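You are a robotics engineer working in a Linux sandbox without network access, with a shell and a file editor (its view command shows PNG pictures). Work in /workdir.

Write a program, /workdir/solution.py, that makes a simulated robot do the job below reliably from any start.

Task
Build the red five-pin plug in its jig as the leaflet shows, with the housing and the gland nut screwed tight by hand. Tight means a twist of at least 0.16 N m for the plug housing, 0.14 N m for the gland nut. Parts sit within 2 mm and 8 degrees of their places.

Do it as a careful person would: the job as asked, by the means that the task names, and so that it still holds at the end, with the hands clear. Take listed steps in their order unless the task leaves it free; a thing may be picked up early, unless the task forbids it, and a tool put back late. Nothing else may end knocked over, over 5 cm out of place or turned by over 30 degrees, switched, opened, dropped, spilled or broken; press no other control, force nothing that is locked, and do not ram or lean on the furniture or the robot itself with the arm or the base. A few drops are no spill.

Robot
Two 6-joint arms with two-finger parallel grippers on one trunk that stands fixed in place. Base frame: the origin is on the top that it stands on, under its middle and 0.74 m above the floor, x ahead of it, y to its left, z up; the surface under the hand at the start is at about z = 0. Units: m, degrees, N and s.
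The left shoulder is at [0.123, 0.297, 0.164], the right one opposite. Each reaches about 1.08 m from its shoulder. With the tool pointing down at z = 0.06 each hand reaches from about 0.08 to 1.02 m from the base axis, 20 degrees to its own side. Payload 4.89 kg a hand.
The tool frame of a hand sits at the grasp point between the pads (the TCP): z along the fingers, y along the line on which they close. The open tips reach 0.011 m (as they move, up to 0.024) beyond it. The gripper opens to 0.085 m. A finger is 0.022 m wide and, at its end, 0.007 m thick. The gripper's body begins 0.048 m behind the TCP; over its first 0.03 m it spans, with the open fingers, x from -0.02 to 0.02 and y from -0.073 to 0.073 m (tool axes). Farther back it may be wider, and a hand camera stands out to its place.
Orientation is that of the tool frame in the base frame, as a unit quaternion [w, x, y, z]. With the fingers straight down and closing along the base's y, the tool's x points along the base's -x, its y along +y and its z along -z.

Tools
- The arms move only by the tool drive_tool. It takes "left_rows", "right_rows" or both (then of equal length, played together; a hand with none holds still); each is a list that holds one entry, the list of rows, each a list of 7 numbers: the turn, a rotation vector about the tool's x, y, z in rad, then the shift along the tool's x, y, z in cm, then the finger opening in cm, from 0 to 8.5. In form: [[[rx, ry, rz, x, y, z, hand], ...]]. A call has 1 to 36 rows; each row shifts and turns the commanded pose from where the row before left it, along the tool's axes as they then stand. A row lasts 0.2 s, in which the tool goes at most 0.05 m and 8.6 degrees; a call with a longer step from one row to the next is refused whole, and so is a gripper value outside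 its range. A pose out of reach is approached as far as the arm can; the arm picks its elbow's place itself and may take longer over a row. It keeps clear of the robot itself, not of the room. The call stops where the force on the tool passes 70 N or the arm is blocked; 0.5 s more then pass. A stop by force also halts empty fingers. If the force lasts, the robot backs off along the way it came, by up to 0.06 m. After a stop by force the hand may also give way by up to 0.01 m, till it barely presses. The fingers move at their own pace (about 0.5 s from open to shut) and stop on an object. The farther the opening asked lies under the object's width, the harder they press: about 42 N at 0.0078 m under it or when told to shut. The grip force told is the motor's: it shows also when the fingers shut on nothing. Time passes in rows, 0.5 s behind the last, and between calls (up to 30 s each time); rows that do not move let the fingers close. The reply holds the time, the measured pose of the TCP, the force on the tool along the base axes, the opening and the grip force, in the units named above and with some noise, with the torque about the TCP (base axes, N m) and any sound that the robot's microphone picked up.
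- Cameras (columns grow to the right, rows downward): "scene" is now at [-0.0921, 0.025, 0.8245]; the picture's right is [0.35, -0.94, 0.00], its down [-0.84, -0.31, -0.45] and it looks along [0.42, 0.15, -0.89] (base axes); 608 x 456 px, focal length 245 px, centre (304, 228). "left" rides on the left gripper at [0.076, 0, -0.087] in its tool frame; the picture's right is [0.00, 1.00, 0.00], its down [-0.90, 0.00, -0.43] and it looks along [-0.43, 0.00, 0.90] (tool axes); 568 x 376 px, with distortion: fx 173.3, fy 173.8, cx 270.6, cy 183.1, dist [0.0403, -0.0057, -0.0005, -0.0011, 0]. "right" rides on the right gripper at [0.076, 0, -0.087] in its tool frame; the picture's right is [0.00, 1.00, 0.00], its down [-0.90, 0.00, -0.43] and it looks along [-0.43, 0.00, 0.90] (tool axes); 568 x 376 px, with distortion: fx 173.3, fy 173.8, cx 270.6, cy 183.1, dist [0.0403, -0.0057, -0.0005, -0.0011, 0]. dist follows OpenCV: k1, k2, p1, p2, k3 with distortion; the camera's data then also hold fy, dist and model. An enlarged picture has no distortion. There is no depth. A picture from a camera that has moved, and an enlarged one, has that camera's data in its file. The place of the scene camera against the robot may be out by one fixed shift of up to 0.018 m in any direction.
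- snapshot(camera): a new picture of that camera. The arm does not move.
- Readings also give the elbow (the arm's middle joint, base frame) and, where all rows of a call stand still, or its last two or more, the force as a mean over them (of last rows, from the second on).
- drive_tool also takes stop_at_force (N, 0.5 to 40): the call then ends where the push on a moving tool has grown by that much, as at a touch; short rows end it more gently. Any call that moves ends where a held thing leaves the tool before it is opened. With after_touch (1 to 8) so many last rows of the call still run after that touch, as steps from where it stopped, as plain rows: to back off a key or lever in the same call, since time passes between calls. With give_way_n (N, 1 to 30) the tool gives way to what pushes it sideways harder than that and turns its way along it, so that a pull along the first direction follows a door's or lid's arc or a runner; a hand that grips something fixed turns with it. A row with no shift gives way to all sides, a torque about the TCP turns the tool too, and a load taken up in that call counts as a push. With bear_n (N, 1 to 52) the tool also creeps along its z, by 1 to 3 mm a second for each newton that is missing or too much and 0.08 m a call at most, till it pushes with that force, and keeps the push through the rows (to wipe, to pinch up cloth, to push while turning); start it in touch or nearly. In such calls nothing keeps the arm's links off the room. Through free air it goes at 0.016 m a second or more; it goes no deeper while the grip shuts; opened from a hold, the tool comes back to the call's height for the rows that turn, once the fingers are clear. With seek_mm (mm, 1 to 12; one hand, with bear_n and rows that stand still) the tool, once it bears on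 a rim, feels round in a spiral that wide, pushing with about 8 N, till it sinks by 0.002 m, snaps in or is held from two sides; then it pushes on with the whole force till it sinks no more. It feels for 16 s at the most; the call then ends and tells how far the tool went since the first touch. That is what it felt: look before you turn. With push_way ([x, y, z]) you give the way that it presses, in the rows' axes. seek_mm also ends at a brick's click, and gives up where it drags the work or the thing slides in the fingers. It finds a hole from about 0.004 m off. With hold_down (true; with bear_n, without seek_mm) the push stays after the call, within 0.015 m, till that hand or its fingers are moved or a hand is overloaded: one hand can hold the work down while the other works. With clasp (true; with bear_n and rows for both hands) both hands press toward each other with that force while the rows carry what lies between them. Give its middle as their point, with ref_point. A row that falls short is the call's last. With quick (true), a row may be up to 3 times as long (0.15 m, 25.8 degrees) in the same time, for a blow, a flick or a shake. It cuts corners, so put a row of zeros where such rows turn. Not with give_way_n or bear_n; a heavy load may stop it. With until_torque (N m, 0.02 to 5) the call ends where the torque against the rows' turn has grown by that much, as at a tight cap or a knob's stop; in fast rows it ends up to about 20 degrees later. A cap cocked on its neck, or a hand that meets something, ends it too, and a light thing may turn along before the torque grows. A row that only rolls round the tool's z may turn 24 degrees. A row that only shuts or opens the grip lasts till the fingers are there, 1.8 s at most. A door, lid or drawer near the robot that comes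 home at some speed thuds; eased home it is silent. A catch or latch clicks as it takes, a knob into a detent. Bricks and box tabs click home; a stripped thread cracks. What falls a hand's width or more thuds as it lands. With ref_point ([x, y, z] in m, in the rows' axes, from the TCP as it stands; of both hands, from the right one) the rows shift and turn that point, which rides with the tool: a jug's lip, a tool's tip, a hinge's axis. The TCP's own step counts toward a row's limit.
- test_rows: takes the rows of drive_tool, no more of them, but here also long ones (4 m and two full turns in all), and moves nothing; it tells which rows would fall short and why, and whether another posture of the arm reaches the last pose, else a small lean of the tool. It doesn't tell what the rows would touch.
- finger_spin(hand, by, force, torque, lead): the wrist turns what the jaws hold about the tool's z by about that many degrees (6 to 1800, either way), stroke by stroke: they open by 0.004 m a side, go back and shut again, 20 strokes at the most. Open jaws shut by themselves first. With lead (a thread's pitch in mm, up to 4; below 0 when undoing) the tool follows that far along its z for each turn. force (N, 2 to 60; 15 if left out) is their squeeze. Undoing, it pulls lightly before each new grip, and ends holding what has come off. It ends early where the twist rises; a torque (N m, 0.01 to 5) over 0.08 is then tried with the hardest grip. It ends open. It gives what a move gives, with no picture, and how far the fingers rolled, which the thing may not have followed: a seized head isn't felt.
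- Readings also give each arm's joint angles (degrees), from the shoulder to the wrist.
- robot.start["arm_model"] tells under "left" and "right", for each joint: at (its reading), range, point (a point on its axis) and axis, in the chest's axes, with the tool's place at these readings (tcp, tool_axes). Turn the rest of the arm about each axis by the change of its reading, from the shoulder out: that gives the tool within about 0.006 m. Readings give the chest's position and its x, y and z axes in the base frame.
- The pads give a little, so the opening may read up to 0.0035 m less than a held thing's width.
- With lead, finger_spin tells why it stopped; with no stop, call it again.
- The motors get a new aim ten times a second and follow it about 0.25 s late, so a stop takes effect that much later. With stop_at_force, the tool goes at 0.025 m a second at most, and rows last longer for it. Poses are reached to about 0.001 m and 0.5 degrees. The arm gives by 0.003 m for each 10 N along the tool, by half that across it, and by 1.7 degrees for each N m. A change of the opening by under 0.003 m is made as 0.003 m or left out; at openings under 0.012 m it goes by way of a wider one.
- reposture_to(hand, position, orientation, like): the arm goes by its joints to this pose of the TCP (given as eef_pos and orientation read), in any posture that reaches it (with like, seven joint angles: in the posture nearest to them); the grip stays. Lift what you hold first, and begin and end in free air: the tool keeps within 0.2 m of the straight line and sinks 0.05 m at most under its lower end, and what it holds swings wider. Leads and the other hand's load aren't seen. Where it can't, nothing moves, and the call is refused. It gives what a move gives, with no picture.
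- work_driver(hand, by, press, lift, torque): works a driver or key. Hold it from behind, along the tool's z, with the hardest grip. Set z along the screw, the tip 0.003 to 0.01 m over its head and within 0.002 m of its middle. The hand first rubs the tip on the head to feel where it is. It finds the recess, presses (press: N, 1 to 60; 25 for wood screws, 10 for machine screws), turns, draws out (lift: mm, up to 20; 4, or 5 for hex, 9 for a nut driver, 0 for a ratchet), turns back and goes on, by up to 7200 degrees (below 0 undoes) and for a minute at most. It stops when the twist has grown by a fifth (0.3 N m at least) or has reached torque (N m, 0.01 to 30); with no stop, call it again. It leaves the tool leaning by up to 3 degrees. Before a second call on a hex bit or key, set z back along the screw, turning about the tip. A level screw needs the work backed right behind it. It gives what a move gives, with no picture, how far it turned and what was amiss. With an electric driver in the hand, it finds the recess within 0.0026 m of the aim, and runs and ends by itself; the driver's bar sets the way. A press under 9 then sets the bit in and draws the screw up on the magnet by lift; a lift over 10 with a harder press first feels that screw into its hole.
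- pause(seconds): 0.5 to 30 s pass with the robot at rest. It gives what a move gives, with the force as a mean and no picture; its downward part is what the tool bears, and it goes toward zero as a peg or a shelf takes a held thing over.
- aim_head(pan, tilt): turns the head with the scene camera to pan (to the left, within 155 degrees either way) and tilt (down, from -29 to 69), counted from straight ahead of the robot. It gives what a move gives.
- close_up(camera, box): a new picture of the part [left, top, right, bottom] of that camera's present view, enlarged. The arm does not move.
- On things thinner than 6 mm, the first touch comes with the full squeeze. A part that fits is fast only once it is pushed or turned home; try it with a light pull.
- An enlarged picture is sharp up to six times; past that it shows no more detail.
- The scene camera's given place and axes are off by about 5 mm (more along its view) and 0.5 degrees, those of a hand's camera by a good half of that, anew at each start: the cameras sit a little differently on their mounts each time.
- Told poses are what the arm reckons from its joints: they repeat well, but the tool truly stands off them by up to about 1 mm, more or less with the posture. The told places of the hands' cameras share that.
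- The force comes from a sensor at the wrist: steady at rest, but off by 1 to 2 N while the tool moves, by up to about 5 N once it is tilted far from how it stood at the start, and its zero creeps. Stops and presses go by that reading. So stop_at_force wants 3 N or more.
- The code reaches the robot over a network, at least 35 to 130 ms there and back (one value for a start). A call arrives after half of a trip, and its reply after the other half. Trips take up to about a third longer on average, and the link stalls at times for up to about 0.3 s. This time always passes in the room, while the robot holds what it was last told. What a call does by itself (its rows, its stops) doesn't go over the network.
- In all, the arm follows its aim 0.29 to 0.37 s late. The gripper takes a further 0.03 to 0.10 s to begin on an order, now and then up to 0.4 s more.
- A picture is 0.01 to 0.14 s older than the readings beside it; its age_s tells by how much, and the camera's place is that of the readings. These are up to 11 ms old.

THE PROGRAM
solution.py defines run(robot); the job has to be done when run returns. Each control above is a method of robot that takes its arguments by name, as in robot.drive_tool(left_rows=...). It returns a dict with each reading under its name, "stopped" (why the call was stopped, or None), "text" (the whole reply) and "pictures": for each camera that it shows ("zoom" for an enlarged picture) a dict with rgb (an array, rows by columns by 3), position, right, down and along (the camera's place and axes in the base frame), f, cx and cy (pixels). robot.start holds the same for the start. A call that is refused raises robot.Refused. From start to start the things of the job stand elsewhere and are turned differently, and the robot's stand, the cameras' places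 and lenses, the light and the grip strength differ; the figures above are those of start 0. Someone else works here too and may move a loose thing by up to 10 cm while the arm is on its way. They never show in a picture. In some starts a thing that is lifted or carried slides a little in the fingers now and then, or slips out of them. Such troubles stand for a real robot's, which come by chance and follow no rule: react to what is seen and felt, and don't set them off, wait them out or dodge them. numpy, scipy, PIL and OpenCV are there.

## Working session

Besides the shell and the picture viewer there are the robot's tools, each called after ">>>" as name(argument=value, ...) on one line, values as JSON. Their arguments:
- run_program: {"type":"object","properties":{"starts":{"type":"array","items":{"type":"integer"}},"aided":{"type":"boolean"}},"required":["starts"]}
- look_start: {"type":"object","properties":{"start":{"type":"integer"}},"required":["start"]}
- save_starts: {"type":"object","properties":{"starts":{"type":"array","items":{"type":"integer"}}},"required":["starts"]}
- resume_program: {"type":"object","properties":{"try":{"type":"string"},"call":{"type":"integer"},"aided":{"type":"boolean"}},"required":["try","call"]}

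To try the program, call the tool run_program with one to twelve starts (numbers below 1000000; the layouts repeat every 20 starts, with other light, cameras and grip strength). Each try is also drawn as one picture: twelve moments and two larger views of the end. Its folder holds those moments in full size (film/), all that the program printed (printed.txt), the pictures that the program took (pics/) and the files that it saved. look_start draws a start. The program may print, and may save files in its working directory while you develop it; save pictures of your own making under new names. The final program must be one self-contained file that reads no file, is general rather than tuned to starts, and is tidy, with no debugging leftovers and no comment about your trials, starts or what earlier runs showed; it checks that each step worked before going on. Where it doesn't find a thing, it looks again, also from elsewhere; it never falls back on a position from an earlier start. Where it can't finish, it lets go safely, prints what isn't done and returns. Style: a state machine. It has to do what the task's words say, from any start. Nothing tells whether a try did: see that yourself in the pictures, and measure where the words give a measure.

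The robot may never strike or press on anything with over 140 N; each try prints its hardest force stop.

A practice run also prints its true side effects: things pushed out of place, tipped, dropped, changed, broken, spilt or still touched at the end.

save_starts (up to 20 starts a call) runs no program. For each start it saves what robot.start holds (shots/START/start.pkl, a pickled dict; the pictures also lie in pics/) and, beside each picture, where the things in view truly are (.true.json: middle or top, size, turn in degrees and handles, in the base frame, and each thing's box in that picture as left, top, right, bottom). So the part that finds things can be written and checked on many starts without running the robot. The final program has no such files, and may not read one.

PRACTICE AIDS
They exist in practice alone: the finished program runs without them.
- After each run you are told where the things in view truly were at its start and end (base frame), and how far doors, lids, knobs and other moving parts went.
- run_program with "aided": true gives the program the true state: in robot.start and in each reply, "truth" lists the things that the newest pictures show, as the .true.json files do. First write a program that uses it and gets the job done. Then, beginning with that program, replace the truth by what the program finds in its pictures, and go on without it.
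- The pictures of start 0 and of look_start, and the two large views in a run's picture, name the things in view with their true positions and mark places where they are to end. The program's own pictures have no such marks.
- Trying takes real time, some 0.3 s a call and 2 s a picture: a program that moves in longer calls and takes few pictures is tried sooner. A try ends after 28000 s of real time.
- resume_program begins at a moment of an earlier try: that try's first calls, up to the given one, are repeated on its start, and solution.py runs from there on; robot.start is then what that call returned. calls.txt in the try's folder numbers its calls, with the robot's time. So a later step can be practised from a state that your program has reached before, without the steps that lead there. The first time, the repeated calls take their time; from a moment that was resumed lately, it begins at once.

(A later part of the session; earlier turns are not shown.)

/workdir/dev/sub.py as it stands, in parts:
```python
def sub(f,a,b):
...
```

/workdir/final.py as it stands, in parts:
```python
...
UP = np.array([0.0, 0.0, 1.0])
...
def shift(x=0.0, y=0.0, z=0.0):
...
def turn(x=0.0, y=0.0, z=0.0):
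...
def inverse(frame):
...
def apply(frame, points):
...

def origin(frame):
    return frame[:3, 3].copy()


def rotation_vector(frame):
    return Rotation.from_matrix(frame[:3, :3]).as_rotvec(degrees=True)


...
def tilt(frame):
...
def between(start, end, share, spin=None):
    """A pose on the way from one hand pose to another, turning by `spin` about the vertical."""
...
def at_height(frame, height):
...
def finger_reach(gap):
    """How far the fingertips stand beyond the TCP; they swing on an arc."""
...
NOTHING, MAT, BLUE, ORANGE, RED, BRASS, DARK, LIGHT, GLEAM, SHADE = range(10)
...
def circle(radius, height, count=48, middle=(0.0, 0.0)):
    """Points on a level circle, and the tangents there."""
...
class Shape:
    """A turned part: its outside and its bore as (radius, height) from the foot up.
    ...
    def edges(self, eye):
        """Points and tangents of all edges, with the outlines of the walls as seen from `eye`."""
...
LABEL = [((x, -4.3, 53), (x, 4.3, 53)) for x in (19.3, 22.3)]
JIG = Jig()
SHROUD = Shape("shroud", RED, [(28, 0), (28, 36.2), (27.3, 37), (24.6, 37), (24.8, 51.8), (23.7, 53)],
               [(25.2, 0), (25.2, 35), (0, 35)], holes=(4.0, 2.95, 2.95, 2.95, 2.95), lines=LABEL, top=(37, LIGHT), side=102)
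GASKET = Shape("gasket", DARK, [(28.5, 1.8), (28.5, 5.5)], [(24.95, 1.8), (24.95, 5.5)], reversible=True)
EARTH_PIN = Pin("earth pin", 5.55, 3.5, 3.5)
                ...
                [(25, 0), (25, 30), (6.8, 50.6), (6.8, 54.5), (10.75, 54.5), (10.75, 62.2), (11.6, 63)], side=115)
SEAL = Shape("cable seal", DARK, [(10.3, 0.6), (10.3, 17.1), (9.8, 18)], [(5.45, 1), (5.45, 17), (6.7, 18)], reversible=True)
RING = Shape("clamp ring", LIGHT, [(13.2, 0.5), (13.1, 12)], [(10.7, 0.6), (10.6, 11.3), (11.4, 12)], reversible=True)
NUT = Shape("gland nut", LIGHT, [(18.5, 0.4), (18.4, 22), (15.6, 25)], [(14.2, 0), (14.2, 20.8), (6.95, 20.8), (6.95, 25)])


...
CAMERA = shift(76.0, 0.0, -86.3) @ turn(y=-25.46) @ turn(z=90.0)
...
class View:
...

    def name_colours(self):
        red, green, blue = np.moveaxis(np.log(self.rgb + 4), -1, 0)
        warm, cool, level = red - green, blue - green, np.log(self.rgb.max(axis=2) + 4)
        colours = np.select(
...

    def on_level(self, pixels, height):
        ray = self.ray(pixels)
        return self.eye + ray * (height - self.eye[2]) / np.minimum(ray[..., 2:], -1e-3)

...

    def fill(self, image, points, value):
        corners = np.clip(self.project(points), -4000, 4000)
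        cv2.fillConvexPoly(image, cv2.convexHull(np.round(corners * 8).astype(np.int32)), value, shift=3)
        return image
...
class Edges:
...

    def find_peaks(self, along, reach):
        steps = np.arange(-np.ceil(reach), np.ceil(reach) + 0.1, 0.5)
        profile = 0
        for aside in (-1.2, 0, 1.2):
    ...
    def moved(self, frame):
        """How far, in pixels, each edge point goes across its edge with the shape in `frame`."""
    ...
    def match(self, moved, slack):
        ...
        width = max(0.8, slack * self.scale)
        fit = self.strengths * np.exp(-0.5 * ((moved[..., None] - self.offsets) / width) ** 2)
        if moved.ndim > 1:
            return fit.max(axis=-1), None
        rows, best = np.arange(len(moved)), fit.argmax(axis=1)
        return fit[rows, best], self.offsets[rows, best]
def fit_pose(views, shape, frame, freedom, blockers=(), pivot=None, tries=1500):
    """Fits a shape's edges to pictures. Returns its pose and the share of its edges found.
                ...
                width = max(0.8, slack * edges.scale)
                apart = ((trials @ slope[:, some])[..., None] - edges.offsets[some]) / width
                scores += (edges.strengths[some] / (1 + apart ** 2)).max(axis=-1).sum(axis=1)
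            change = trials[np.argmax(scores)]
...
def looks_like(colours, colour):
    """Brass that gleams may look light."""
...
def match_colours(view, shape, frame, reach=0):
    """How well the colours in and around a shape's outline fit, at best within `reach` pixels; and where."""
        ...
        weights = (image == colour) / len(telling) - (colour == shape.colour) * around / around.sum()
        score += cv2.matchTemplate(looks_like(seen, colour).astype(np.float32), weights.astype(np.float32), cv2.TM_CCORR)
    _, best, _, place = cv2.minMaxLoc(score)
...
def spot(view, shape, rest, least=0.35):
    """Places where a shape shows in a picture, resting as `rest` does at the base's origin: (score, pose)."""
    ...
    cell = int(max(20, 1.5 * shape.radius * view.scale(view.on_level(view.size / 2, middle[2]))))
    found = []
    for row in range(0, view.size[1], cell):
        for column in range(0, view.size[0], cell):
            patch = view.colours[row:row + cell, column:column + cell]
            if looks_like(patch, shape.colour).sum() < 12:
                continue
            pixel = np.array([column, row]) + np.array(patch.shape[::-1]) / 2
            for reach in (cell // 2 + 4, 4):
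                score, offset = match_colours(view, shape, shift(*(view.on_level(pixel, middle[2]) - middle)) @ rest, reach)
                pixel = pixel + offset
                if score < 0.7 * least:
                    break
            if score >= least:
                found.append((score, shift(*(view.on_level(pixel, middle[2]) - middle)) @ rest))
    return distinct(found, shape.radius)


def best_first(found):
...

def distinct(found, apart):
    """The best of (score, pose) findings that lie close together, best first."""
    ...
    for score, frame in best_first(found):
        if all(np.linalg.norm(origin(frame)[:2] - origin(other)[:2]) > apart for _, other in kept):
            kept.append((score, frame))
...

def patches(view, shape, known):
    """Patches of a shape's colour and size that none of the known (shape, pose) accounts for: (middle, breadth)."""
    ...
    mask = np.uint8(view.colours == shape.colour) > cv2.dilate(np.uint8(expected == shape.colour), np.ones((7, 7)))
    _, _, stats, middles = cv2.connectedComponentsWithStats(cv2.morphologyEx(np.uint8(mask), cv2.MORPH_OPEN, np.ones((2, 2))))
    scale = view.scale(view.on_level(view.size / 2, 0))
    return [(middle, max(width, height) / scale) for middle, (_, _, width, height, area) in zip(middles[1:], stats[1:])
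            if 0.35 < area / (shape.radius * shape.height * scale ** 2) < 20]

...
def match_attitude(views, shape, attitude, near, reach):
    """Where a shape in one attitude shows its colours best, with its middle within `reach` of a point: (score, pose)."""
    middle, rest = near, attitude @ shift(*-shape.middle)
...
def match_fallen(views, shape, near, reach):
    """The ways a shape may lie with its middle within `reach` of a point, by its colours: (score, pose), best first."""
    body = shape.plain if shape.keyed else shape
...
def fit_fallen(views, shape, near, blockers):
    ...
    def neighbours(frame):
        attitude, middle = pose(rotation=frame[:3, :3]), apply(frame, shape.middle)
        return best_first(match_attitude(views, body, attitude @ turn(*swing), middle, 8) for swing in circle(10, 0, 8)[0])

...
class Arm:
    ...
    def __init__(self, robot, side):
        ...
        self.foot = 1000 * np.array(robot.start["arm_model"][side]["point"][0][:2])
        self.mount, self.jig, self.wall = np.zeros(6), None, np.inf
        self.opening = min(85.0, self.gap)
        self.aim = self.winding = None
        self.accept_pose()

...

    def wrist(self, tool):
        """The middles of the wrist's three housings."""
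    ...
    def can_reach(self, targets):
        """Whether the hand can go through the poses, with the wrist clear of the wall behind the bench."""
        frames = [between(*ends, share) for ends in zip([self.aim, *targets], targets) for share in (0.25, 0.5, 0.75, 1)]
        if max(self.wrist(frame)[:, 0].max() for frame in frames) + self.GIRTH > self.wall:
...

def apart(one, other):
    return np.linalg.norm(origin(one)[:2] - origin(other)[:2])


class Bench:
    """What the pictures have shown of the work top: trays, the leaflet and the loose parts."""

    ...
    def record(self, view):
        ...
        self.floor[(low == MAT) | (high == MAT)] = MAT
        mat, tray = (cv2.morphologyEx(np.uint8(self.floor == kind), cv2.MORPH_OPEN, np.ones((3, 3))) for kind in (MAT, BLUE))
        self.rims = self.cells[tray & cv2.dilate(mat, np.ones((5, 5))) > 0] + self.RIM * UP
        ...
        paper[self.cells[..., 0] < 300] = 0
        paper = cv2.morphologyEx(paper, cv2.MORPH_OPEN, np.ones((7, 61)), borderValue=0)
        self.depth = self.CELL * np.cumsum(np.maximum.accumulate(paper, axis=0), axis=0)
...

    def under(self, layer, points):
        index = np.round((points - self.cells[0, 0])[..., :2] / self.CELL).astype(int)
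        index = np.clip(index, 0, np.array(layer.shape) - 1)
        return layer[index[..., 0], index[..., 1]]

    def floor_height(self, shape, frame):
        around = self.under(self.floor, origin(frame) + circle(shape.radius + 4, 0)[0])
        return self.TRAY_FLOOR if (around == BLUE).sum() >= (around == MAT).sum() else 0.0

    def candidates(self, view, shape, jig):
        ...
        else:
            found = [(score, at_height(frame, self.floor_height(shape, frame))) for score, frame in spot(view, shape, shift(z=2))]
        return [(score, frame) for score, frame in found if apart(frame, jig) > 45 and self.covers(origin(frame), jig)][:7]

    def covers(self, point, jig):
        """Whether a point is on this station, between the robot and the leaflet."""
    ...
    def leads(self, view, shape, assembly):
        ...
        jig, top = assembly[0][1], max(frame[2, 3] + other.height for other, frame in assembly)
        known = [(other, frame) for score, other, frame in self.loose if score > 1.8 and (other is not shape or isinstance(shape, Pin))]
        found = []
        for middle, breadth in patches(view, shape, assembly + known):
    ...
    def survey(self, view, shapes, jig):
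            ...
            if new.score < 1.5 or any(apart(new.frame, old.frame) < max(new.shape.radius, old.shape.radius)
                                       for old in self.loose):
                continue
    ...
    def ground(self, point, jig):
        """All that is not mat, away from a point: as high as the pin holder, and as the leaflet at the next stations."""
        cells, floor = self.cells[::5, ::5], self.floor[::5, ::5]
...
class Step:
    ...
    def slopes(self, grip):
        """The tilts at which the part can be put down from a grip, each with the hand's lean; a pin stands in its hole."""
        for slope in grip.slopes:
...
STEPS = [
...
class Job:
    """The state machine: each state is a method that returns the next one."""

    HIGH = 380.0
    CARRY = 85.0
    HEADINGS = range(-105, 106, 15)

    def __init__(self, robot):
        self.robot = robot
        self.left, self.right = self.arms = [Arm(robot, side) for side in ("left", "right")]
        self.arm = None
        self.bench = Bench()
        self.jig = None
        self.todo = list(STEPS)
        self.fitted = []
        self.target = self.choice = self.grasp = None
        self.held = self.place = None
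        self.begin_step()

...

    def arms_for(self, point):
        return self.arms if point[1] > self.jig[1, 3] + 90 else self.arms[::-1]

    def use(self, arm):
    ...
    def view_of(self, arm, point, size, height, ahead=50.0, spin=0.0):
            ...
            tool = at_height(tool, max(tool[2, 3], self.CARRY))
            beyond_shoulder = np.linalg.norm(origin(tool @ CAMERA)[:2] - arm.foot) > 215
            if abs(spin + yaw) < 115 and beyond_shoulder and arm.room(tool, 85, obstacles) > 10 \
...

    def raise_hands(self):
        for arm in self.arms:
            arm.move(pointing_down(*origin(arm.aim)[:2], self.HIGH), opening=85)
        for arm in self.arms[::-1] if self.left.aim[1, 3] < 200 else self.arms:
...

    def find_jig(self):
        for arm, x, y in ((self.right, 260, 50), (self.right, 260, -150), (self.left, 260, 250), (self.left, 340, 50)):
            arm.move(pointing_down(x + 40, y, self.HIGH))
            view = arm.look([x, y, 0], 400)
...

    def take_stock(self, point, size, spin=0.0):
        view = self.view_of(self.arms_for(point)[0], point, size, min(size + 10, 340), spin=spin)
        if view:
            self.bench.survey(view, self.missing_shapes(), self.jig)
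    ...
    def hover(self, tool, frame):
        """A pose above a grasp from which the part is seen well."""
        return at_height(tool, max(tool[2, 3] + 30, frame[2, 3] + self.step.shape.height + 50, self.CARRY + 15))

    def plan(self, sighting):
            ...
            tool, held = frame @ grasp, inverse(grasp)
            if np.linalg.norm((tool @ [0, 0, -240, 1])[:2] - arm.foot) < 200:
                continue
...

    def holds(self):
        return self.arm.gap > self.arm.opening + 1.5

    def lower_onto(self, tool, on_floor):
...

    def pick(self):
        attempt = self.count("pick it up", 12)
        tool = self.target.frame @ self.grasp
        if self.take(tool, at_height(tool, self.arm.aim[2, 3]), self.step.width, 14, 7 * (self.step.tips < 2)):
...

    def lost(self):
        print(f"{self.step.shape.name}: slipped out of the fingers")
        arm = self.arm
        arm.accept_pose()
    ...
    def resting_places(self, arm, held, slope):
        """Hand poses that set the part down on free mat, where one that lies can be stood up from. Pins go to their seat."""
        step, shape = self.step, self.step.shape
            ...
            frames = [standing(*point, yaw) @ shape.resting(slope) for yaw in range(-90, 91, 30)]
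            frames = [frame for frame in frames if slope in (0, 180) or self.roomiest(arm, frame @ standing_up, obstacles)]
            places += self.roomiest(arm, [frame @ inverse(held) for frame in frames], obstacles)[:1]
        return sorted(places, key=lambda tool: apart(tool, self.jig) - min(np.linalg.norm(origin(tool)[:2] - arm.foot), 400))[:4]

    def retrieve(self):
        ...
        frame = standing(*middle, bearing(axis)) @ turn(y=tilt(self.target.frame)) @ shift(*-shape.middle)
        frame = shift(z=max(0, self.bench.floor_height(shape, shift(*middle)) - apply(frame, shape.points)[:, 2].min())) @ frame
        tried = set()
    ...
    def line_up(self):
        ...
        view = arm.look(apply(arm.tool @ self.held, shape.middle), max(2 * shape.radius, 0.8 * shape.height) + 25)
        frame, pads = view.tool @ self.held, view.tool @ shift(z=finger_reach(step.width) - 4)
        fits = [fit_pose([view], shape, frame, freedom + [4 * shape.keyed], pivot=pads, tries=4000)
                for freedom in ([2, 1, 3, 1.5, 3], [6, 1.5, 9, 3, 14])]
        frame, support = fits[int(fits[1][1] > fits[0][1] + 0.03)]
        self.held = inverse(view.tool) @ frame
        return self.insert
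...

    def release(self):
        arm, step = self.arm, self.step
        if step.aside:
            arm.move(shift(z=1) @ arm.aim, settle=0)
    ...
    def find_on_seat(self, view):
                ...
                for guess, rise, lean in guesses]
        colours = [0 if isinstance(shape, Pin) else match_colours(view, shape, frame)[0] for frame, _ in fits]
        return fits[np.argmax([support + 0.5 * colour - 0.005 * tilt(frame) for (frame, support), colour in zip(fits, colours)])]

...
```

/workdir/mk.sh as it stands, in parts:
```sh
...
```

```bash
cd /workdir; cat dev/sub.py; python3 - <<'E'
exec(open('/workdir/dev/sub.py').read())
sub('b', '''SHROUD = Shape("shroud", RED, [(28, 0), (28, 36.2), (27.3, 37), (24.6, 37), (24.8, 51.8), (23.7, 53)],
               [(25.2, 0), (25.2, 35), (0, 35)], holes=(4.0, 2.95, 2.95, 2.95, 2.95), lines=LABEL, top=(37, LIGHT), side=102)''',
'''SHROUD = Shape("shroud", RED, [(28, 0), (28, 36.2), (27.3, 37), (24.6, 37), (24.8, 51.8), (23.7, 53)],
               [(25.2, 0), (25.2, 35), (0, 35)],
               holes=(4.0, 2.95, 2.95, 2.95, 2.95), lines=LABEL, top=(37, LIGHT), side=102)''')
sub('b', '''SEAL = Shape("cable seal", DARK, [(10.3, 0.6), (10.3, 17.1), (9.8, 18)], [(5.45, 1), (5.45, 17), (6.7, 18)], reversible=True)''',
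'''SEAL = Shape("cable seal", DARK, [(10.3, 0.6), (10.3, 17.1), (9.8, 18)], [(5.45, 1), (5.45, 17), (6.7, 18)],
             reversible=True)''')
sub('b', '''NUT = Shape("gland nut", LIGHT, [(18.5, 0.4), (18.4, 22), (15.6, 25)], [(14.2, 0), (14.2, 20.8), (6.95, 20.8), (6.95, 25)])''',
'''NUT = Shape("gland nut", LIGHT, [(18.5, 0.4), (18.4, 22), (15.6, 25)],
            [(14.2, 0), (14.2, 20.8), (6.95, 20.8), (6.95, 25)])''')

sub('c', '''        fit = self.strengths * np.exp(-0.5 * ((moved[..., None] - self.offsets) / width) ** 2)
        if moved.ndim > 1:
            return fit.max(axis=-1), None
''', '''        fit = self.strengths * np.exp(-0.5 * ((moved[:, None] - self.offsets) / width) ** 2)
''')
sub('c', '''                apart = ((trials @ slope[:, some])[..., None] - edges.offsets[some]) / width
                scores += (edges.strengths[some] / (1 + apart ** 2)).max(axis=-1).sum(axis=1)''',
'''                off = ((trials @ slope[:, some])[..., None] - edges.offsets[some]) / width
                scores += (edges.strengths[some] / (1 + off ** 2)).max(axis=-1).sum(axis=1)''')
sub('c', '''        score += cv2.matchTemplate(looks_like(seen, colour).astype(np.float32), weights.astype(np.float32), cv2.TM_CCORR)''',
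'''        score += cv2.matchTemplate(np.float32(looks_like(seen, colour)), np.float32(weights), cv2.TM_CCORR)''')
sub('c', '''    found = []
    for row in range(0, view.size[1], cell):
        for column in range(0, view.size[0], cell):
            patch = view.colours[row:row + cell, column:column + cell]
            if looks_like(patch, shape.colour).sum() < 12:
                continue
            pixel = np.array([column, row]) + np.array(patch.shape[::-1]) / 2
            for reach in (cell // 2 + 4, 4):
                score, offset = match_colours(view, shape, shift(*(view.on_level(pixel, middle[2]) - middle)) @ rest, reach)
                pixel = pixel + offset
                if score < 0.7 * least:
                    break
            if score >= least:
                found.append((score, shift(*(view.on_level(pixel, middle[2]) - middle)) @ rest))
    return distinct(found, shape.radius)
''', '''
    def placed(pixel):
        return shift(*(view.on_level(pixel, middle[2]) - middle)) @ rest

    found = []
    for row, column in product(range(0, view.size[1], cell), range(0, view.size[0], cell)):
        patch = view.colours[row:row + cell, column:column + cell]
        if looks_like(patch, shape.colour).sum() < 12:
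            continue
        pixel = np.array([column, row]) + np.array(patch.shape[::-1]) / 2
        for reach in (cell // 2 + 4, 4):
            score, offset = match_colours(view, shape, placed(pixel), reach)
            pixel = pixel + offset
            if score < 0.7 * least:
                break
        if score >= least:
            found.append((score, placed(pixel)))
    return distinct(found, shape.radius)
''')
sub('c', '''def distinct(found, apart):''', '''def distinct(found, spacing):''')
sub('c', '''        if all(np.linalg.norm(origin(frame)[:2] - origin(other)[:2]) > apart for _, other in kept):''',
 '''        if all(apart(frame, other) > spacing for _, other in kept):''')
sub('e', '''def apart(one, other):
    return np.linalg.norm(origin(one)[:2] - origin(other)[:2])


''', '')
sub('a', '''def rotation_vector(frame):''', '''def apart(one, other):
    """The level distance between two poses."""
    return np.linalg.norm(origin(one)[:2] - origin(other)[:2])


def rotation_vector(frame):''')
sub('c', '''    _, _, stats, middles = cv2.connectedComponentsWithStats(cv2.morphologyEx(np.uint8(mask), cv2.MORPH_OPEN, np.ones((2, 2))))
    scale = view.scale(view.on_level(view.size / 2, 0))
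    return [(middle, max(width, height) / scale) for middle, (_, _, width, height, area) in zip(middles[1:], stats[1:])
''', '''    _, _, stats, middles = cv2.connectedComponentsWithStats(opened(mask, (2, 2)))
    scale = view.scale(view.on_level(view.size / 2, 0))
    return [(middle, max(width, height) / scale) for middle, (_, _, width, height, area) in zip(middles[1:], stats[1:])
''')
sub('c', '''def patches(view, shape, known):''', '''def opened(mask, size, **options):
    """A mask without what is too small to hold a box of that size."""
    return cv2.morphologyEx(np.uint8(mask), cv2.MORPH_OPEN, np.ones(size), **options)


def patches(view, shape, known):''')
sub('c', '''    """Where a shape in one attitude shows its colours best, with its middle within `reach` of a point: (score, pose)."""''',
'''    """Where a shape in one attitude shows its colours best, within `reach` of a point: (score, pose)."""''')
sub('c', '''    """The ways a shape may lie with its middle within `reach` of a point, by its colours: (score, pose), best first."""''',
'''    """The ways a shape may lie within `reach` of a point, by its colours: (score, pose), best first."""''')
sub('c', '''        return best_first(match_attitude(views, body, attitude @ turn(*swing), middle, 8) for swing in circle(10, 0, 8)[0])''',
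'''        swings = circle(10, 0, 8)[0]
        return best_first(match_attitude(views, body, attitude @ turn(*swing), middle, 8) for swing in swings)''')
sub('d', '''        frames = [between(*ends, share) for ends in zip([self.aim, *targets], targets) for share in (0.25, 0.5, 0.75, 1)]''',
'''        legs = zip([self.aim, *targets], targets)
        frames = [between(*leg, share) for leg in legs for share in (0.25, 0.5, 0.75, 1)]''')
sub('e', '''        mat, tray = (cv2.morphologyEx(np.uint8(self.floor == kind), cv2.MORPH_OPEN, np.ones((3, 3))) for kind in (MAT, BLUE))''',
'''        mat, tray = (opened(self.floor == kind, (3, 3)) for kind in (MAT, BLUE))''')
sub('e', '''        paper = cv2.morphologyEx(paper, cv2.MORPH_OPEN, np.ones((7, 61)), borderValue=0)''', '''        paper = opened(paper, (7, 61), borderValue=0)''')
sub('e', '''            found = [(score, at_height(frame, self.floor_height(shape, frame))) for score, frame in spot(view, shape, shift(z=2))]
        return [(score, frame) for score, frame in found if apart(frame, jig) > 45 and self.covers(origin(frame), jig)][:7]''',
'''            found = [(score, at_height(frame, self.floor_height(shape, frame)))
                     for score, frame in spot(view, shape, shift(z=2))]
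        return [(score, frame) for score, frame in found
                if apart(frame, jig) > 45 and self.covers(origin(frame), jig)][:7]''')
sub('e', '''        known = [(other, frame) for score, other, frame in self.loose if score > 1.8 and (other is not shape or isinstance(shape, Pin))]''',
'''        known = [(other, frame) for score, other, frame in self.loose
                 if score > 1.8 and (other is not shape or isinstance(shape, Pin))]''')
sub('e', '''        """All that is not mat, away from a point: as high as the pin holder, and as the leaflet at the next stations."""''',
'''        """Obstacles away from a point: all that is not mat, as high as the pin holder, and the next stations."""''')
sub('e', '''                                       for old in self.loose):''', '''                                      for old in self.loose):''')

sub('f', '''        """The tilts at which the part can be put down from a grip, each with the hand's lean; a pin stands in its hole."""''',
'''        """The tilts at which the part can be put down from a grip, each with the hand's lean."""''')
sub('f', '''        return at_height(tool, max(tool[2, 3] + 30, frame[2, 3] + self.step.shape.height + 50, self.CARRY + 15))''',
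'''        return at_height(tool, max(tool[2, 3] + 30, frame[2, 3] + self.step.shape.height + 50, self.CARRY + 15))''')
sub('f', '''        """Hand poses that set the part down on free mat, where one that lies can be stood up from. Pins go to their seat."""''',
'''        """Hand poses that set the part down on free mat, with room to stand it up; an upright pin goes to its seat."""''')
sub('f', '''            frames = [frame for frame in frames if slope in (0, 180) or self.roomiest(arm, frame @ standing_up, obstacles)]''',
'''            if slope not in (0, 180):
                frames = [frame for frame in frames if self.roomiest(arm, frame @ standing_up, obstacles)]''')
sub('f', '''        return sorted(places, key=lambda tool: apart(tool, self.jig) - min(np.linalg.norm(origin(tool)[:2] - arm.foot), 400))[:4]''',
'''        return sorted(places, key=lambda tool: apart(tool, self.jig) - min(arm.from_foot(origin(tool)), 400))[:4]''')
sub('f', '''            beyond_shoulder = np.linalg.norm(origin(tool @ CAMERA)[:2] - arm.foot) > 215''', '''            beyond_shoulder = arm.from_foot(origin(tool @ CAMERA)) > 215''')
sub('f', '''            if np.linalg.norm((tool @ [0, 0, -240, 1])[:2] - arm.foot) < 200:''', '''            if arm.from_foot(apply(tool, -240 * UP)) < 200:''')
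sub('d', '''    def wrist(self, tool):''', '''    def from_foot(self, point):
        """The level distance of a point from the arm's foot."""
        return np.linalg.norm(point[:2] - self.foot)

    def wrist(self, tool):''')
sub('f', '''        frame = shift(z=max(0, self.bench.floor_height(shape, shift(*middle)) - apply(frame, shape.points)[:, 2].min())) @ frame''',
'''        sunk = self.bench.floor_height(shape, shift(*middle)) - apply(frame, shape.points)[:, 2].min()
        frame = shift(z=max(0, sunk)) @ frame''')
sub('f', '''        frame, pads = view.tool @ self.held, view.tool @ shift(z=finger_reach(step.width) - 4)
        fits = [fit_pose([view], shape, frame, freedom + [4 * shape.keyed], pivot=pads, tries=4000)
                for freedom in ([2, 1, 3, 1.5, 3], [6, 1.5, 9, 3, 14])]
        frame, support = fits[int(fits[1][1] > fits[0][1] + 0.03)]
        self.held = inverse(view.tool) @ frame''', '''        frame, pivot = view.tool @ self.held, view.tool @ shift(z=finger_reach(step.width) - 4)
        (firm, firm_support), (slid, slid_support) = (
            fit_pose([view], shape, frame, freedom + [4 * shape.keyed], pivot=pivot, tries=4000)
            for freedom in ([2, 1, 3, 1.5, 3], [6, 1.5, 9, 3, 14]))
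        self.held = inverse(view.tool) @ (slid if slid_support > firm_support + 0.03 else firm)''')
sub('f', '''        colours = [0 if isinstance(shape, Pin) else match_colours(view, shape, frame)[0] for frame, _ in fits]
        return fits[np.argmax([support + 0.5 * colour - 0.005 * tilt(frame) for (frame, support), colour in zip(fits, colours)])]''',
'''
        def merit(fit):
            frame, support = fit
            colour = 0 if isinstance(shape, Pin) else match_colours(view, shape, frame)[0]
            return support + 0.5 * colour - 0.005 * tilt(frame)

        return max(fits, key=merit)''')
E
./mk.sh; awk 'length>120{print FILENAME":"FNR": "$0}' src/*.py
```

```text
def sub(f,a,b):
    f='/workdir/src/'+f
    import glob; f=glob.glob(f+'*')[0]
    s=open(f).read(); assert s.count(a)==1,(f,a,s.count(a)); open(f,'w').write(s.replace(a,b))
def cut(f,a,b,new):
    import glob; f=glob.glob('/workdir/src/'+f+'*')[0]
    s=open(f).read(); assert s.count(a)==1,(f,a,s.count(a)); i=s.index(a); j=s.index(b,i+1) if b else len(s); open(f,'w').write(s[:i]+new+s[j:])
1662 final.py
src/f_job.py:243:         alike = [origin(frame) for _, shape, frame in self.bench.loose if shape.colour == self.step.shape.colour == BRASS]
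src/f_job.py:506:         ways = ([*self.way(arm, arm.aim, shift(z=lift) @ tool, self.held), tool] for tool in self.placings(arm, self.held))
```

```bash
cd /workdir; python3 - <<'E'
exec(open('/workdir/dev/sub.py').read())
sub('f', '''        alike = [origin(frame) for _, shape, frame in self.bench.loose if shape.colour == self.step.shape.colour == BRASS]
        if alike:
            views.insert(0, (np.median(alike, axis=0) + 50 * UP, 130))''',
'''        pins = [origin(frame) for _, shape, frame in self.bench.loose if isinstance(shape, Pin)]
        if pins and isinstance(self.step.shape, Pin):
            views.insert(0, (np.median(pins, axis=0) + 50 * UP, 130))''')
sub('f', '''        ways = ([*self.way(arm, arm.aim, shift(z=lift) @ tool, self.held), tool] for tool in self.placings(arm, self.held))''',
'''        ways = ([*self.way(arm, arm.aim, shift(z=lift) @ tool, self.held), tool]
                for tool in self.placings(arm, self.held))''')
sub('f', '''    """The state machine: each state is a method that returns the next one."""
''', '''    """The state machine: each state is a method that returns the next one.

    Once:            raise_hands, find_jig, calibrate_cameras
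    For each step:   search, approach, pick, carry, line_up, insert, release, (screw), inspect
    Badly seated:    press or unscrew, then inspect or carry again
    Part has fallen: lost, search, examine, retrieve, set_down
    At the end:      finish, or give_up after too many tries
    """
''')
sub('f', '''    HIGH = 380.0
    CARRY = 85.0
''', '''    HIGH = 380.0        # a hand at this height passes over everything
    CARRY = 85.0        # a load at this height passes over the loose parts
''')
sub('f', '''    def holds(self):
''', '''    def holds(self):
        """Whether something keeps the fingers from shutting as far as they were told."""
''')
sub('f', '''    def pick(self):
''', '''    def pick(self):
        """Takes the standing part as planned, or has it looked at again."""
''')
sub('f', '''    def lost(self):
''', '''    def lost(self):
        """The fingers are empty: the part may have dropped onto its seat, or somewhere on the way."""
''')
sub('f', '''    def release(self):
''', '''    def release(self):
        """Lets go of the part; an upright hand stays round one that is to be screwed."""
''')
sub('f', '''    def raise_hands(self):
''', '''    def raise_hands(self):
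        """Takes both hands up and out to their own sides."""
''')
sub('f', '''    def find_jig(self):
''', '''    def find_jig(self):
        """Looks down on the bench from one place after another until the jig shows."""
''')
sub('f', '''    def arms_for(self, point):
''', '''    def arms_for(self, point):
        """Both arms, the one that is better placed for a point first."""
''')
sub('f', '''    def take_stock(self, point, size, spin=0.0):
''', '''    def take_stock(self, point, size, spin=0.0):
        """Notes the parts around a point; returns the picture, if one could be taken."""
''')
sub('f', '''        self.target = self.choice = self.grasp = None
        self.held = self.place = None
''', '''        self.target = None      # the sighting of the part that is aimed at
        self.grasp = None       # the hand's planned pose in that part's frame
        self.choice = None      # a key for that grasp, under which its tries are counted
        self.held = None        # the held part's pose in the hand's frame
        self.place = None       # a hand pose at which the held part can be put down
''')
sub('f', '''        self.jig = None
        self.todo = list(STEPS)
        self.fitted = []
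''', '''        self.jig = None
        self.todo = list(STEPS)
        self.fitted = []        # (shape, pose in the jig's frame)
''')
sub('e', '''    def under(self, layer, points):
''', '''    def under(self, layer, points):
        """What a map holds under the points."""
''')
sub('e', '''    def floor_height(self, shape, frame):
''', '''    def floor_height(self, shape, frame):
        """The height of what a part stands on: a tray or the mat."""
''')
sub('c', '''    def name_colours(self):
''', '''    def name_colours(self):
        """Sorts the pixels by their colour ratios, and the grey ones by their brightness against the mat's."""
''')
sub('c', '''    def find_peaks(self, along, reach):
''', '''    def find_peaks(self, along, reach):
        """Keeps for each point the five steepest changes of colour within `reach` pixels."""
''')
sub('c', '''    def on_level(self, pixels, height):
''', '''    def on_level(self, pixels, height):
        """Where the rays through the pixels meet a level plane."""
''')
sub('c', '''    def fill(self, image, points, value):
''', '''    def fill(self, image, points, value):
        """Paints the hull of the points into an image."""
''')
sub('a', '''def origin(frame):''', '''def origin(frame):''')
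sub('d', '''        self.mount, self.jig, self.wall = np.zeros(6), None, np.inf
        self.opening = min(85.0, self.gap)
        self.aim = self.winding = None
''', '''        self.mount = np.zeros(6)        # how its camera sits off the nominal place
        self.jig = None                 # where this arm has the jig
        self.wall = np.inf              # the x that its wrist stays short of
        self.opening = min(85.0, self.gap)
        self.aim = self.winding = None  # the commanded pose, and how far the wrist is wound
''')
E
./mk.sh; awk 'length>120{print FILENAME":"FNR": "$0}' src/*.py; diff <(cat /tmp/src_046/*.py) final.py | grep -c '^[<>]'; grep -n "colour == self.step" final.py
```

```text
1689 final.py
185
```

```bash
cd /workdir; sed -i 's/^DROP = .*/DROP = [.6, .6, .5, .3, .3, .3, .3, .6, .6, .6, .6, .6]; TUMBLE = .15; NEAR = .15/' dev/force.py; ./mk.sh dev/force.py
```

```text
1689 final.py
```

>>> run_program(starts=[152,153,154,155,156,157,158,159])

```text
start 152: the program ran to its end; ended at 903 s after 295 calls; force stops 0; side effects: none; picture: runs/048_start152/film.png
truly, at the start (base frame, m): plug shroud middle [0.336, 0.337, 0.031], turned -104.0 degrees; pin retainer middle [0.321, -0.042, 0.01], turned -94.0 degrees; gasket middle [0.256, 0.358, 0.007], turned -104.0 degrees; cable seal middle [0.316, -0.107, 0.013], turned -94.0 degrees; clamp ring middle [0.313, -0.159, 0.01], turned -94.0 degrees; thick earth pin middle [0.201, -0.051, 0.038], turned -92.0 degrees; plug housing middle [0.356, 0.42, 0.036], turned -104.0 degrees; gland nut middle [0.277, 0.442, 0.017], turned -104.0 degrees; five-pin plug leaflet middle [0.534, 0.034, 0.133], turned -94.0 degrees; housing tray middle [0.307, 0.389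, 0.007], turned -104.0 degrees; gland tray middle [0.317, -0.097, 0.007], turned -94.0 degrees
truly, at the end (base frame, m): plug shroud middle [0.248, 0.15, 0.039], turned -90.0 degrees; pin retainer middle [0.321, -0.042, 0.01], turned -94.0 degrees; gasket middle [0.251, 0.151, 0.052], turned -125.0 degrees; cable seal middle [0.316, -0.107, 0.013], turned -94.0 degrees; clamp ring middle [0.313, -0.159, 0.01], turned -94.0 degrees; thick earth pin middle [0.222, 0.1, 0.016], turned -159.0 degrees; thin pin middle [0.203, 0.009, 0.038], turned -92.0 degrees; thin pin middle [0.202, -0.021, 0.038], turned -92.0 degrees; thin pin middle [0.2, -0.081, 0.038], turned -92.0 degrees; thin pin middle [0.199, -0.111, 0.038], turned -92.0 degrees; plug housing middle [0.356, 0.42, 0.036], turned -104.0 degrees; gland nut middle [0.277, 0.442, 0.017], turned -104.0 degrees; housing tray middle [0.307, 0.389, 0.007], turned -104.0 degrees; pin holder middle [0.201, -0.051, 0.014], turned -92.0 degrees; five-pin plug leaflet middle [0.534, 0.034, 0.133], turned -94.0 degrees; gland tray middle [0.317, -0.097, 0.007], turned -94.0 degrees
shroud: slipped out of the fingers
earth pin: slipped out of the fingers
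Stopped: too many tries to retrieve it. Not done: earth pin, thin pin, thin pin, thin pin, thin pin, retainer, housing, cable seal, clamp ring, gland nut.
real 2353 s, pictures 75

start 153: the program ran to its end; ended at 956 s after 401 calls; force stops 0; side effects: none; picture: runs/048_start153/film.png
truly, at the start (base frame, m): plug shroud middle [0.209, 0.165, 0.031], turned -77.0 degrees; pin retainer middle [0.335, -0.145, 0.01], turned -90.0 degrees; gasket middle [0.128, 0.147, 0.007], turned -77.0 degrees; cable seal middle [0.335, -0.21, 0.013], turned -90.0 degrees; clamp ring middle [0.335, -0.262, 0.01], turned -90.0 degrees; thick earth pin middle [0.223, -0.21, 0.038], turned -78.0 degrees; plug housing middle [0.19, 0.247, 0.036], turned -77.0 degrees; gland nut middle [0.109, 0.232, 0.017], turned -77.0 degrees; five-pin plug leaflet middle [0.525, 0.047, 0.133], turned -96.0 degrees; gland tray middle [0.335, -0.2, 0.007], turned -90.0 degrees; tower leaflet middle [0.564, -0.78, 0.133], turned -90.0 degrees; pin holder middle [0.223, -0.21, 0.014], turned -78.0 degrees; scorched tier middle [0.33, -0.54, 0.021], turned -90.0 degrees; socket tier middle [0.33, -0.64, 0.021], turned -90.0 degrees
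truly, at the end (base frame, m): plug shroud middle [0.248, 0.0, 0.039], turned -89.0 degrees; pin retainer middle [0.25, 0.0, 0.071], turned -89.0 degrees; gasket middle [0.25, 0.0, 0.052], turned -69.0 degrees; cable seal middle [0.25, 0.0, 0.118], turned -74.0 degrees; clamp ring middle [0.25, 0.0, 0.124], turned -75.0 degrees; plug housing middle [0.25, 0.0, 0.087], turned -62.0 degrees; gland nut middle [0.25, 0.0, 0.123], turned 22.0 degrees; scorched tier middle [0.33, -0.54, 0.021], turned -90.0 degrees; gland tray middle [0.335, -0.2, 0.007], turned -90.0 degrees; pin holder middle [0.223, -0.21, 0.014], turned -78.0 degrees; tower lid middle [0.225, -0.54, 0.007], turned -90.0 degrees; socket tier middle [0.33, -0.64, 0.021], turned -90.0 degrees; housing tray middle [0.16, 0.197, 0.007], turned -77.0 degrees; charger tier middle [0.225, -0.64, 0.015], turned -90.0 degrees; electric cross screwdriver middle [0.289, 0.77, 0.159], turned -90.0 degrees
gasket: slipped out of the fingers
thin pin: slipped out of the fingers
thin pin: slipped out of the fingers
cable seal: slipped out of the fingers
clamp ring: slipped out of the fingers
gland nut: slipped out of the fingers
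The plug is built.
real 2090 s, pictures 78

start 154: the program ran to its end; ended at 1658 s after 634 calls; force stops 0; side effects: none; picture: runs/048_start154/film.png
truly, at the start (base frame, m): plug shroud middle [0.308, 0.201, 0.031], turned -92.0 degrees; pin retainer middle [0.367, -0.159, 0.01], turned -86.0 degrees; gasket middle [0.226, 0.205, 0.007], turned -92.0 degrees; cable seal middle [0.371, -0.223, 0.013], turned -86.0 degrees; clamp ring middle [0.375, -0.275, 0.01], turned -86.0 degrees; plug housing middle [0.311, 0.286, 0.036], turned -92.0 degrees; gland nut middle [0.229, 0.292, 0.017], turned -92.0 degrees; five-pin plug leaflet middle [0.563, -0.021, 0.133], turned -86.0 degrees; scorched tier middle [0.38, -0.54, 0.021], turned -90.0 degrees; housing tray middle [0.27, 0.245, 0.007], turned -92.0 degrees
truly, at the end (base frame, m): plug shroud middle [0.298, 0.0, 0.039], turned -91.0 degrees; pin retainer middle [0.3, -0.001, 0.071], turned -90.0 degrees; gasket middle [0.3, -0.001, 0.052], turned -65.0 degrees; cable seal middle [0.3, -0.001, 0.118], turned -137.0 degrees; clamp ring middle [0.3, -0.001, 0.124], turned -16.0 degrees; plug housing middle [0.3, 0.0, 0.087], turned -94.0 degrees; gland nut middle [0.3, 0.0, 0.123], turned -82.0 degrees; scorched tier middle [0.38, -0.54, 0.021], turned -90.0 degrees; housing tray middle [0.27, 0.245, 0.007], turned -92.0 degrees; tower lid middle [0.275, -0.54, 0.007], turned -90.0 degrees; gland tray middle [0.371, -0.215, 0.007], turned -86.0 degrees; socket tier middle [0.38, -0.64, 0.021], turned -90.0 degrees; charger tier middle [0.275, -0.64, 0.015], turned -90.0 degrees; electric cross screwdriver middle [0.339, 0.77, 0.159], turned -90.0 degrees
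shroud: slipped out of the fingers
earth pin: slipped out of the fingers
thin pin: slipped out of the fingers
thin pin: slipped out of the fingers
retainer: slipped out of the fingers
cable seal: slipped out of the fingers
clamp ring: slipped out of the fingers
gland nut: slipped out of the fingers
The plug is built.
real 3379 s, pictures 116

start 155: the program ran to its end; ended at 1396 s after 469 calls; force stops 0; side effects: none; picture: runs/048_start155/film.png
truly, at the start (base frame, m): plug shroud middle [0.203, 0.131, 0.031], turned -99.0 degrees; pin retainer middle [0.269, -0.214, 0.01], turned -95.0 degrees; gasket middle [0.122, 0.146, 0.007], turned -99.0 degrees; cable seal middle [0.263, -0.278, 0.013], turned -95.0 degrees; clamp ring middle [0.259, -0.33, 0.01], turned -95.0 degrees; thick earth pin middle [0.133, -0.233, 0.038], turned -76.0 degrees; plug housing middle [0.216, 0.215, 0.036], turned -99.0 degrees; gland nut middle [0.136, 0.232, 0.017], turned -99.0 degrees; five-pin plug leaflet middle [0.463, 0.055, 0.133], turned -94.0 degrees; tower leaflet middle [0.514, -0.83, 0.133], turned -90.0 degrees; scorched tier middle [0.28, -0.59, 0.021], turned -90.0 degrees; socket tier middle [0.28, -0.69, 0.021], turned -90.0 degrees; charger tier middle [0.175, -0.69, 0.015], turned -90.0 degrees; tower lid middle [0.175, -0.59, 0.007], turned -90.0 degrees; tower foot middle [0.205, -0.83, 0.07], turned -90.0 degrees; gland tray middle [0.264, -0.268, 0.007], turned -95.0 degrees
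truly, at the end (base frame, m): plug shroud middle [0.198, -0.05, 0.039], turned -90.0 degrees; pin retainer middle [0.269, -0.214, 0.01], turned -95.0 degrees; gasket middle [0.2, -0.05, 0.052], turned -100.0 degrees; cable seal middle [0.263, -0.278, 0.013], turned -95.0 degrees; clamp ring middle [0.259, -0.33, 0.01], turned -95.0 degrees; thick earth pin middle [0.187, -0.051, 0.05], turned -151.0 degrees; thin pin middle [0.211, -0.058, 0.05], turned -40.0 degrees; thin pin middle [0.211, -0.043, 0.05], turned -70.0 degrees; thin pin middle [0.172, -0.172, 0.034], turned -100.0 degrees; thin pin middle [0.196, -0.063, 0.05], turned -106.0 degrees; plug housing middle [0.215, 0.221, 0.036], turned -94.0 degrees; gland nut middle [0.136, 0.232, 0.017], turned -99.0 degrees; pin holder middle [0.133, -0.233, 0.014], turned -76.0 degrees; five-pin plug leaflet middle [0.463, 0.055, 0.133], turned -94.0 degrees; housing tray middle [0.17, 0.18, 0.007], turned -99.0 degrees; gland tray middle [0.264, -0.268, 0.007], turned -95.0 degrees
truly, parts that move: way bar (green end pushed in: it drives in; red: o slides from -5 (shut) to 5 (open) mm: 5 at the start, 5 to 5 on the way, 5 at the end
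shroud: slipped out of the fingers
gasket: slipped out of the fingers
thin pin: slipped out of the fingers
Stopped: too many tries to find it. Not done: thin pin, retainer, housing, cable seal, clamp ring, gland nut.
real 2993 s, pictures 118

start 156: the program ran to its end; ended at 802 s after 263 calls; force stops 0; side effects: none; picture: runs/048_start156/film.png
truly, at the start (base frame, m): plug shroud middle [0.322, 0.207, 0.031], turned -59.0 degrees; pin retainer middle [0.38, -0.127, 0.01], turned -82.0 degrees; gasket middle [0.251, 0.164, 0.007], turned -59.0 degrees; cable seal middle [0.39, -0.192, 0.013], turned -82.0 degrees; clamp ring middle [0.397, -0.243, 0.01], turned -82.0 degrees; plug housing middle [0.278, 0.279, 0.036], turned -59.0 degrees; gland nut middle [0.206, 0.239, 0.017], turned -59.0 degrees; five-pin plug leaflet middle [0.597, -0.115, 0.133], turned -93.0 degrees; gland tray middle [0.388, -0.182, 0.007], turned -82.0 degrees; scorched tier middle [0.38, -0.54, 0.021], turned -90.0 degrees; tower lid middle [0.275, -0.54, 0.007], turned -90.0 degrees; socket tier middle [0.38, -0.64, 0.021], turned -90.0 degrees; housing tray middle [0.265, 0.222, 0.007], turned -59.0 degrees
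truly, at the end (base frame, m): plug shroud middle [0.298, 0.0, 0.039], turned -90.0 degrees; pin retainer middle [0.381, -0.128, 0.01], turned -81.0 degrees; gasket middle [0.3, 0.0, 0.052], turned -59.0 degrees; cable seal middle [0.39, -0.192, 0.013], turned -82.0 degrees; clamp ring middle [0.397, -0.243, 0.01], turned -82.0 degrees; thick earth pin middle [0.348, -0.122, 0.009], turned -158.0 degrees; thin pin middle [0.173, -0.015, 0.038], turned -62.0 degrees; thin pin middle [0.187, -0.041, 0.038], turned -62.0 degrees; thin pin middle [0.216, -0.094, 0.038], turned -62.0 degrees; thin pin middle [0.23, -0.12, 0.038], turned -62.0 degrees; plug housing middle [0.278, 0.279, 0.036], turned -59.0 degrees; gland nut middle [0.206, 0.239, 0.017], turned -59.0 degrees; housing tray middle [0.265, 0.222, 0.007], turned -59.0 degrees; gland tray middle [0.388, -0.182, 0.007], turned -82.0 degrees; five-pin plug leaflet middle [0.597, -0.115, 0.133], turned -93.0 degrees; pin holder middle [0.202, -0.068, 0.014], turned -62.0 degrees
shroud: slipped out of the fingers
gasket: slipped out of the fingers
earth pin: slipped out of the fingers
Stopped: too many tries to retrieve it. Not done: earth pin, thin pin, thin pin, thin pin, thin pin, retainer, housing, cable seal, clamp ring, gland nut.
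real 2175 s, pictures 70

start 157: the program ran to its end; ended at 1122 s after 419 calls; force stops 0; side effects: none; picture: runs/048_start157/film.png
truly, at the start (base frame, m): plug shroud middle [0.249, 0.146, 0.031], turned -86.0 degrees; pin retainer middle [0.255, -0.148, 0.01], turned -85.0 degrees; gasket middle [0.167, 0.141, 0.007], turned -86.0 degrees; cable seal middle [0.26, -0.213, 0.013], turned -85.0 degrees; clamp ring middle [0.264, -0.265, 0.01], turned -85.0 degrees; plug housing middle [0.242, 0.231, 0.036], turned -86.0 degrees; gland nut middle [0.16, 0.228, 0.017], turned -86.0 degrees; five-pin plug leaflet middle [0.454, 0.052, 0.133], turned -89.0 degrees; scorched tier middle [0.28, -0.54, 0.021], turned -90.0 degrees; socket tier middle [0.28, -0.64, 0.021], turned -90.0 degrees; gland tray middle [0.26, -0.203, 0.007], turned -85.0 degrees; tower leaflet middle [0.514, -0.78, 0.133], turned -90.0 degrees
truly, at the end (base frame, m): plug shroud middle [0.31, -0.046, 0.028], turned -98.0 degrees; pin retainer middle [0.255, -0.148, 0.01], turned -85.0 degrees; gasket middle [0.167, 0.141, 0.007], turned -86.0 degrees; cable seal middle [0.26, -0.213, 0.013], turned -85.0 degrees; clamp ring middle [0.264, -0.265, 0.01], turned -85.0 degrees; thick earth pin middle [0.098, -0.122, 0.038], turned -73.0 degrees; thin pin middle [0.08, -0.065, 0.038], turned -73.0 degrees; thin pin middle [0.089, -0.094, 0.038], turned -73.0 degrees; thin pin middle [0.106, -0.151, 0.038], turned -73.0 degrees; thin pin middle [0.115, -0.18, 0.038], turned -73.0 degrees; plug housing middle [0.242, 0.231, 0.036], turned -86.0 degrees; gland nut middle [0.16, 0.228, 0.017], turned -86.0 degrees; five-pin plug leaflet middle [0.454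, 0.052, 0.133], turned -89.0 degrees; housing tray middle [0.205, 0.186, 0.007], turned -86.0 degrees; gland tray middle [0.26, -0.203, 0.007], turned -85.0 degrees; pin holder middle [0.098, -0.122, 0.014], turned -73.0 degrees
shroud: slipped out of the fingers
Stopped: too many tries to retrieve it. Not done: shroud, gasket, earth pin, thin pin, thin pin, thin pin, thin pin, retainer, housing, cable seal, clamp ring, gland nut.
real 2695 s, pictures 61

start 158: the program ran to its end; ended at 1366 s after 443 calls; force stops 1, the hardest at 166 N; side effects: pressed on sp jig with the arm or base; pressed on deep bench with the arm or base; picture: runs/048_start158/film.png
truly, at the start (base frame, m): plug shroud middle [0.341, 0.15, 0.031], turned -119.0 degrees; pin retainer middle [0.411, -0.164, 0.01], turned -110.0 degrees; gasket middle [0.269, 0.191, 0.007], turned -119.0 degrees; cable seal middle [0.389, -0.225, 0.013], turned -110.0 degrees; clamp ring middle [0.371, -0.274, 0.01], turned -110.0 degrees; plug housing middle [0.381, 0.225, 0.036], turned -119.0 degrees; gland nut middle [0.311, 0.267, 0.017], turned -119.0 degrees; five-pin plug leaflet middle [0.601, -0.009, 0.133], turned -93.0 degrees; scorched tier middle [0.38, -0.54, 0.021], turned -90.0 degrees; socket tier middle [0.38, -0.64, 0.021], turned -90.0 degrees; tower leaflet middle [0.614, -0.78, 0.133], turned -90.0 degrees; housing tray middle [0.326, 0.207, 0.007], turned -119.0 degrees; tower lid middle [0.275, -0.54, 0.007], turned -90.0 degrees; charger tier middle [0.275, -0.64, 0.015], turned -90.0 degrees; gland tray middle [0.392, -0.216, 0.007], turned -110.0 degrees; tower foot middle [0.305, -0.78, 0.07], turned -90.0 degrees
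truly, at the end (base frame, m): plug shroud middle [0.454, -0.089, 0.032], turned 36.0 degrees; pin retainer middle [0.411, -0.166, 0.01], turned -110.0 degrees; gasket middle [0.46, -0.106, 0.024], turned 70.0 degrees; cable seal middle [0.388, -0.228, 0.013], turned -111.0 degrees; clamp ring middle [0.37, -0.276, 0.01], turned -110.0 degrees; thick earth pin middle [0.449, -0.1, 0.018], turned 147.0 degrees; thin pin middle [0.475, -0.118, 0.019], turned -141.0 degrees; plug housing middle [0.416, 0.37, 0.036], turned -52.0 degrees; gland nut middle [0.352, 0.356, 0.017], turned -114.0 degrees; housing tray middle [0.396, 0.306, 0.007], turned -113.0 degrees; five-pin plug leaflet middle [0.654, -0.033, 0.133], turned -90.0 degrees; gland tray middle [0.392, -0.22, 0.007], turned -111.0 degrees; electric cross screwdriver middle [0.339, 0.77, 0.159], turned -90.0 degrees
gasket: slipped out of the fingers
earth pin: slipped out of the fingers
thin pin: slipped out of the fingers
Stopped: too many tries to find it. Not done: thin pin, thin pin, thin pin, thin pin, retainer, housing, cable seal, clamp ring, gland nut.
real 3082 s, pictures 116

start 159: the program ran to its end; ended at 1153 s after 479 calls; force stops 0; side effects: none; picture: runs/048_start159/film.png
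truly, at the start (base frame, m): plug shroud middle [0.31, 0.189, 0.031], turned -77.0 degrees; pin retainer middle [0.373, -0.174, 0.01], turned -103.0 degrees; gasket middle [0.229, 0.171, 0.007], turned -77.0 degrees; cable seal middle [0.358, -0.237, 0.013], turned -103.0 degrees; clamp ring middle [0.347, -0.288, 0.01], turned -103.0 degrees; plug housing middle [0.29, 0.272, 0.036], turned -77.0 degrees; gland nut middle [0.209, 0.256, 0.017], turned -77.0 degrees; five-pin plug leaflet middle [0.591, -0.02, 0.133], turned -85.0 degrees; scorched tier middle [0.38, -0.54, 0.021], turned -90.0 degrees; tower leaflet middle [0.614, -0.78, 0.133], turned -90.0 degrees; socket tier middle [0.38, -0.64, 0.021], turned -90.0 degrees
truly, at the end (base frame, m): plug shroud middle [0.298, 0.0, 0.039], turned -89.0 degrees; pin retainer middle [0.3, 0.0, 0.071], turned -88.0 degrees; gasket middle [0.3, 0.0, 0.052], turned -165.0 degrees; cable seal middle [0.3, 0.0, 0.118], turned -90.0 degrees; clamp ring middle [0.3, 0.0, 0.124], turned -77.0 degrees; plug housing middle [0.3, 0.0, 0.087], turned 21.0 degrees; gland nut middle [0.3, 0.0, 0.123], turned -73.0 degrees; scorched tier middle [0.38, -0.54, 0.021], turned -90.0 degrees; gland tray middle [0.361, -0.228, 0.007], turned -103.0 degrees; tower lid middle [0.275, -0.54, 0.007], turned -90.0 degrees; housing tray middle [0.26, 0.222, 0.007], turned -77.0 degrees; socket tier middle [0.38, -0.64, 0.021], turned -90.0 degrees; pin holder middle [0.189, -0.16, 0.014], turned -60.0 degrees; charger tier middle [0.275, -0.64, 0.015], turned -90.0 degrees; electric cross screwdriver middle [0.339, 0.77, 0.159], turned -90.0 degrees
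gasket: slipped out of the fingers
housing: slipped out of the fingers
cable seal: slipped out of the fingers
clamp ring: slipped out of the fingers
gland nut: slipped out of the fingers
The plug is built.
real 2671 s, pictures 94
```

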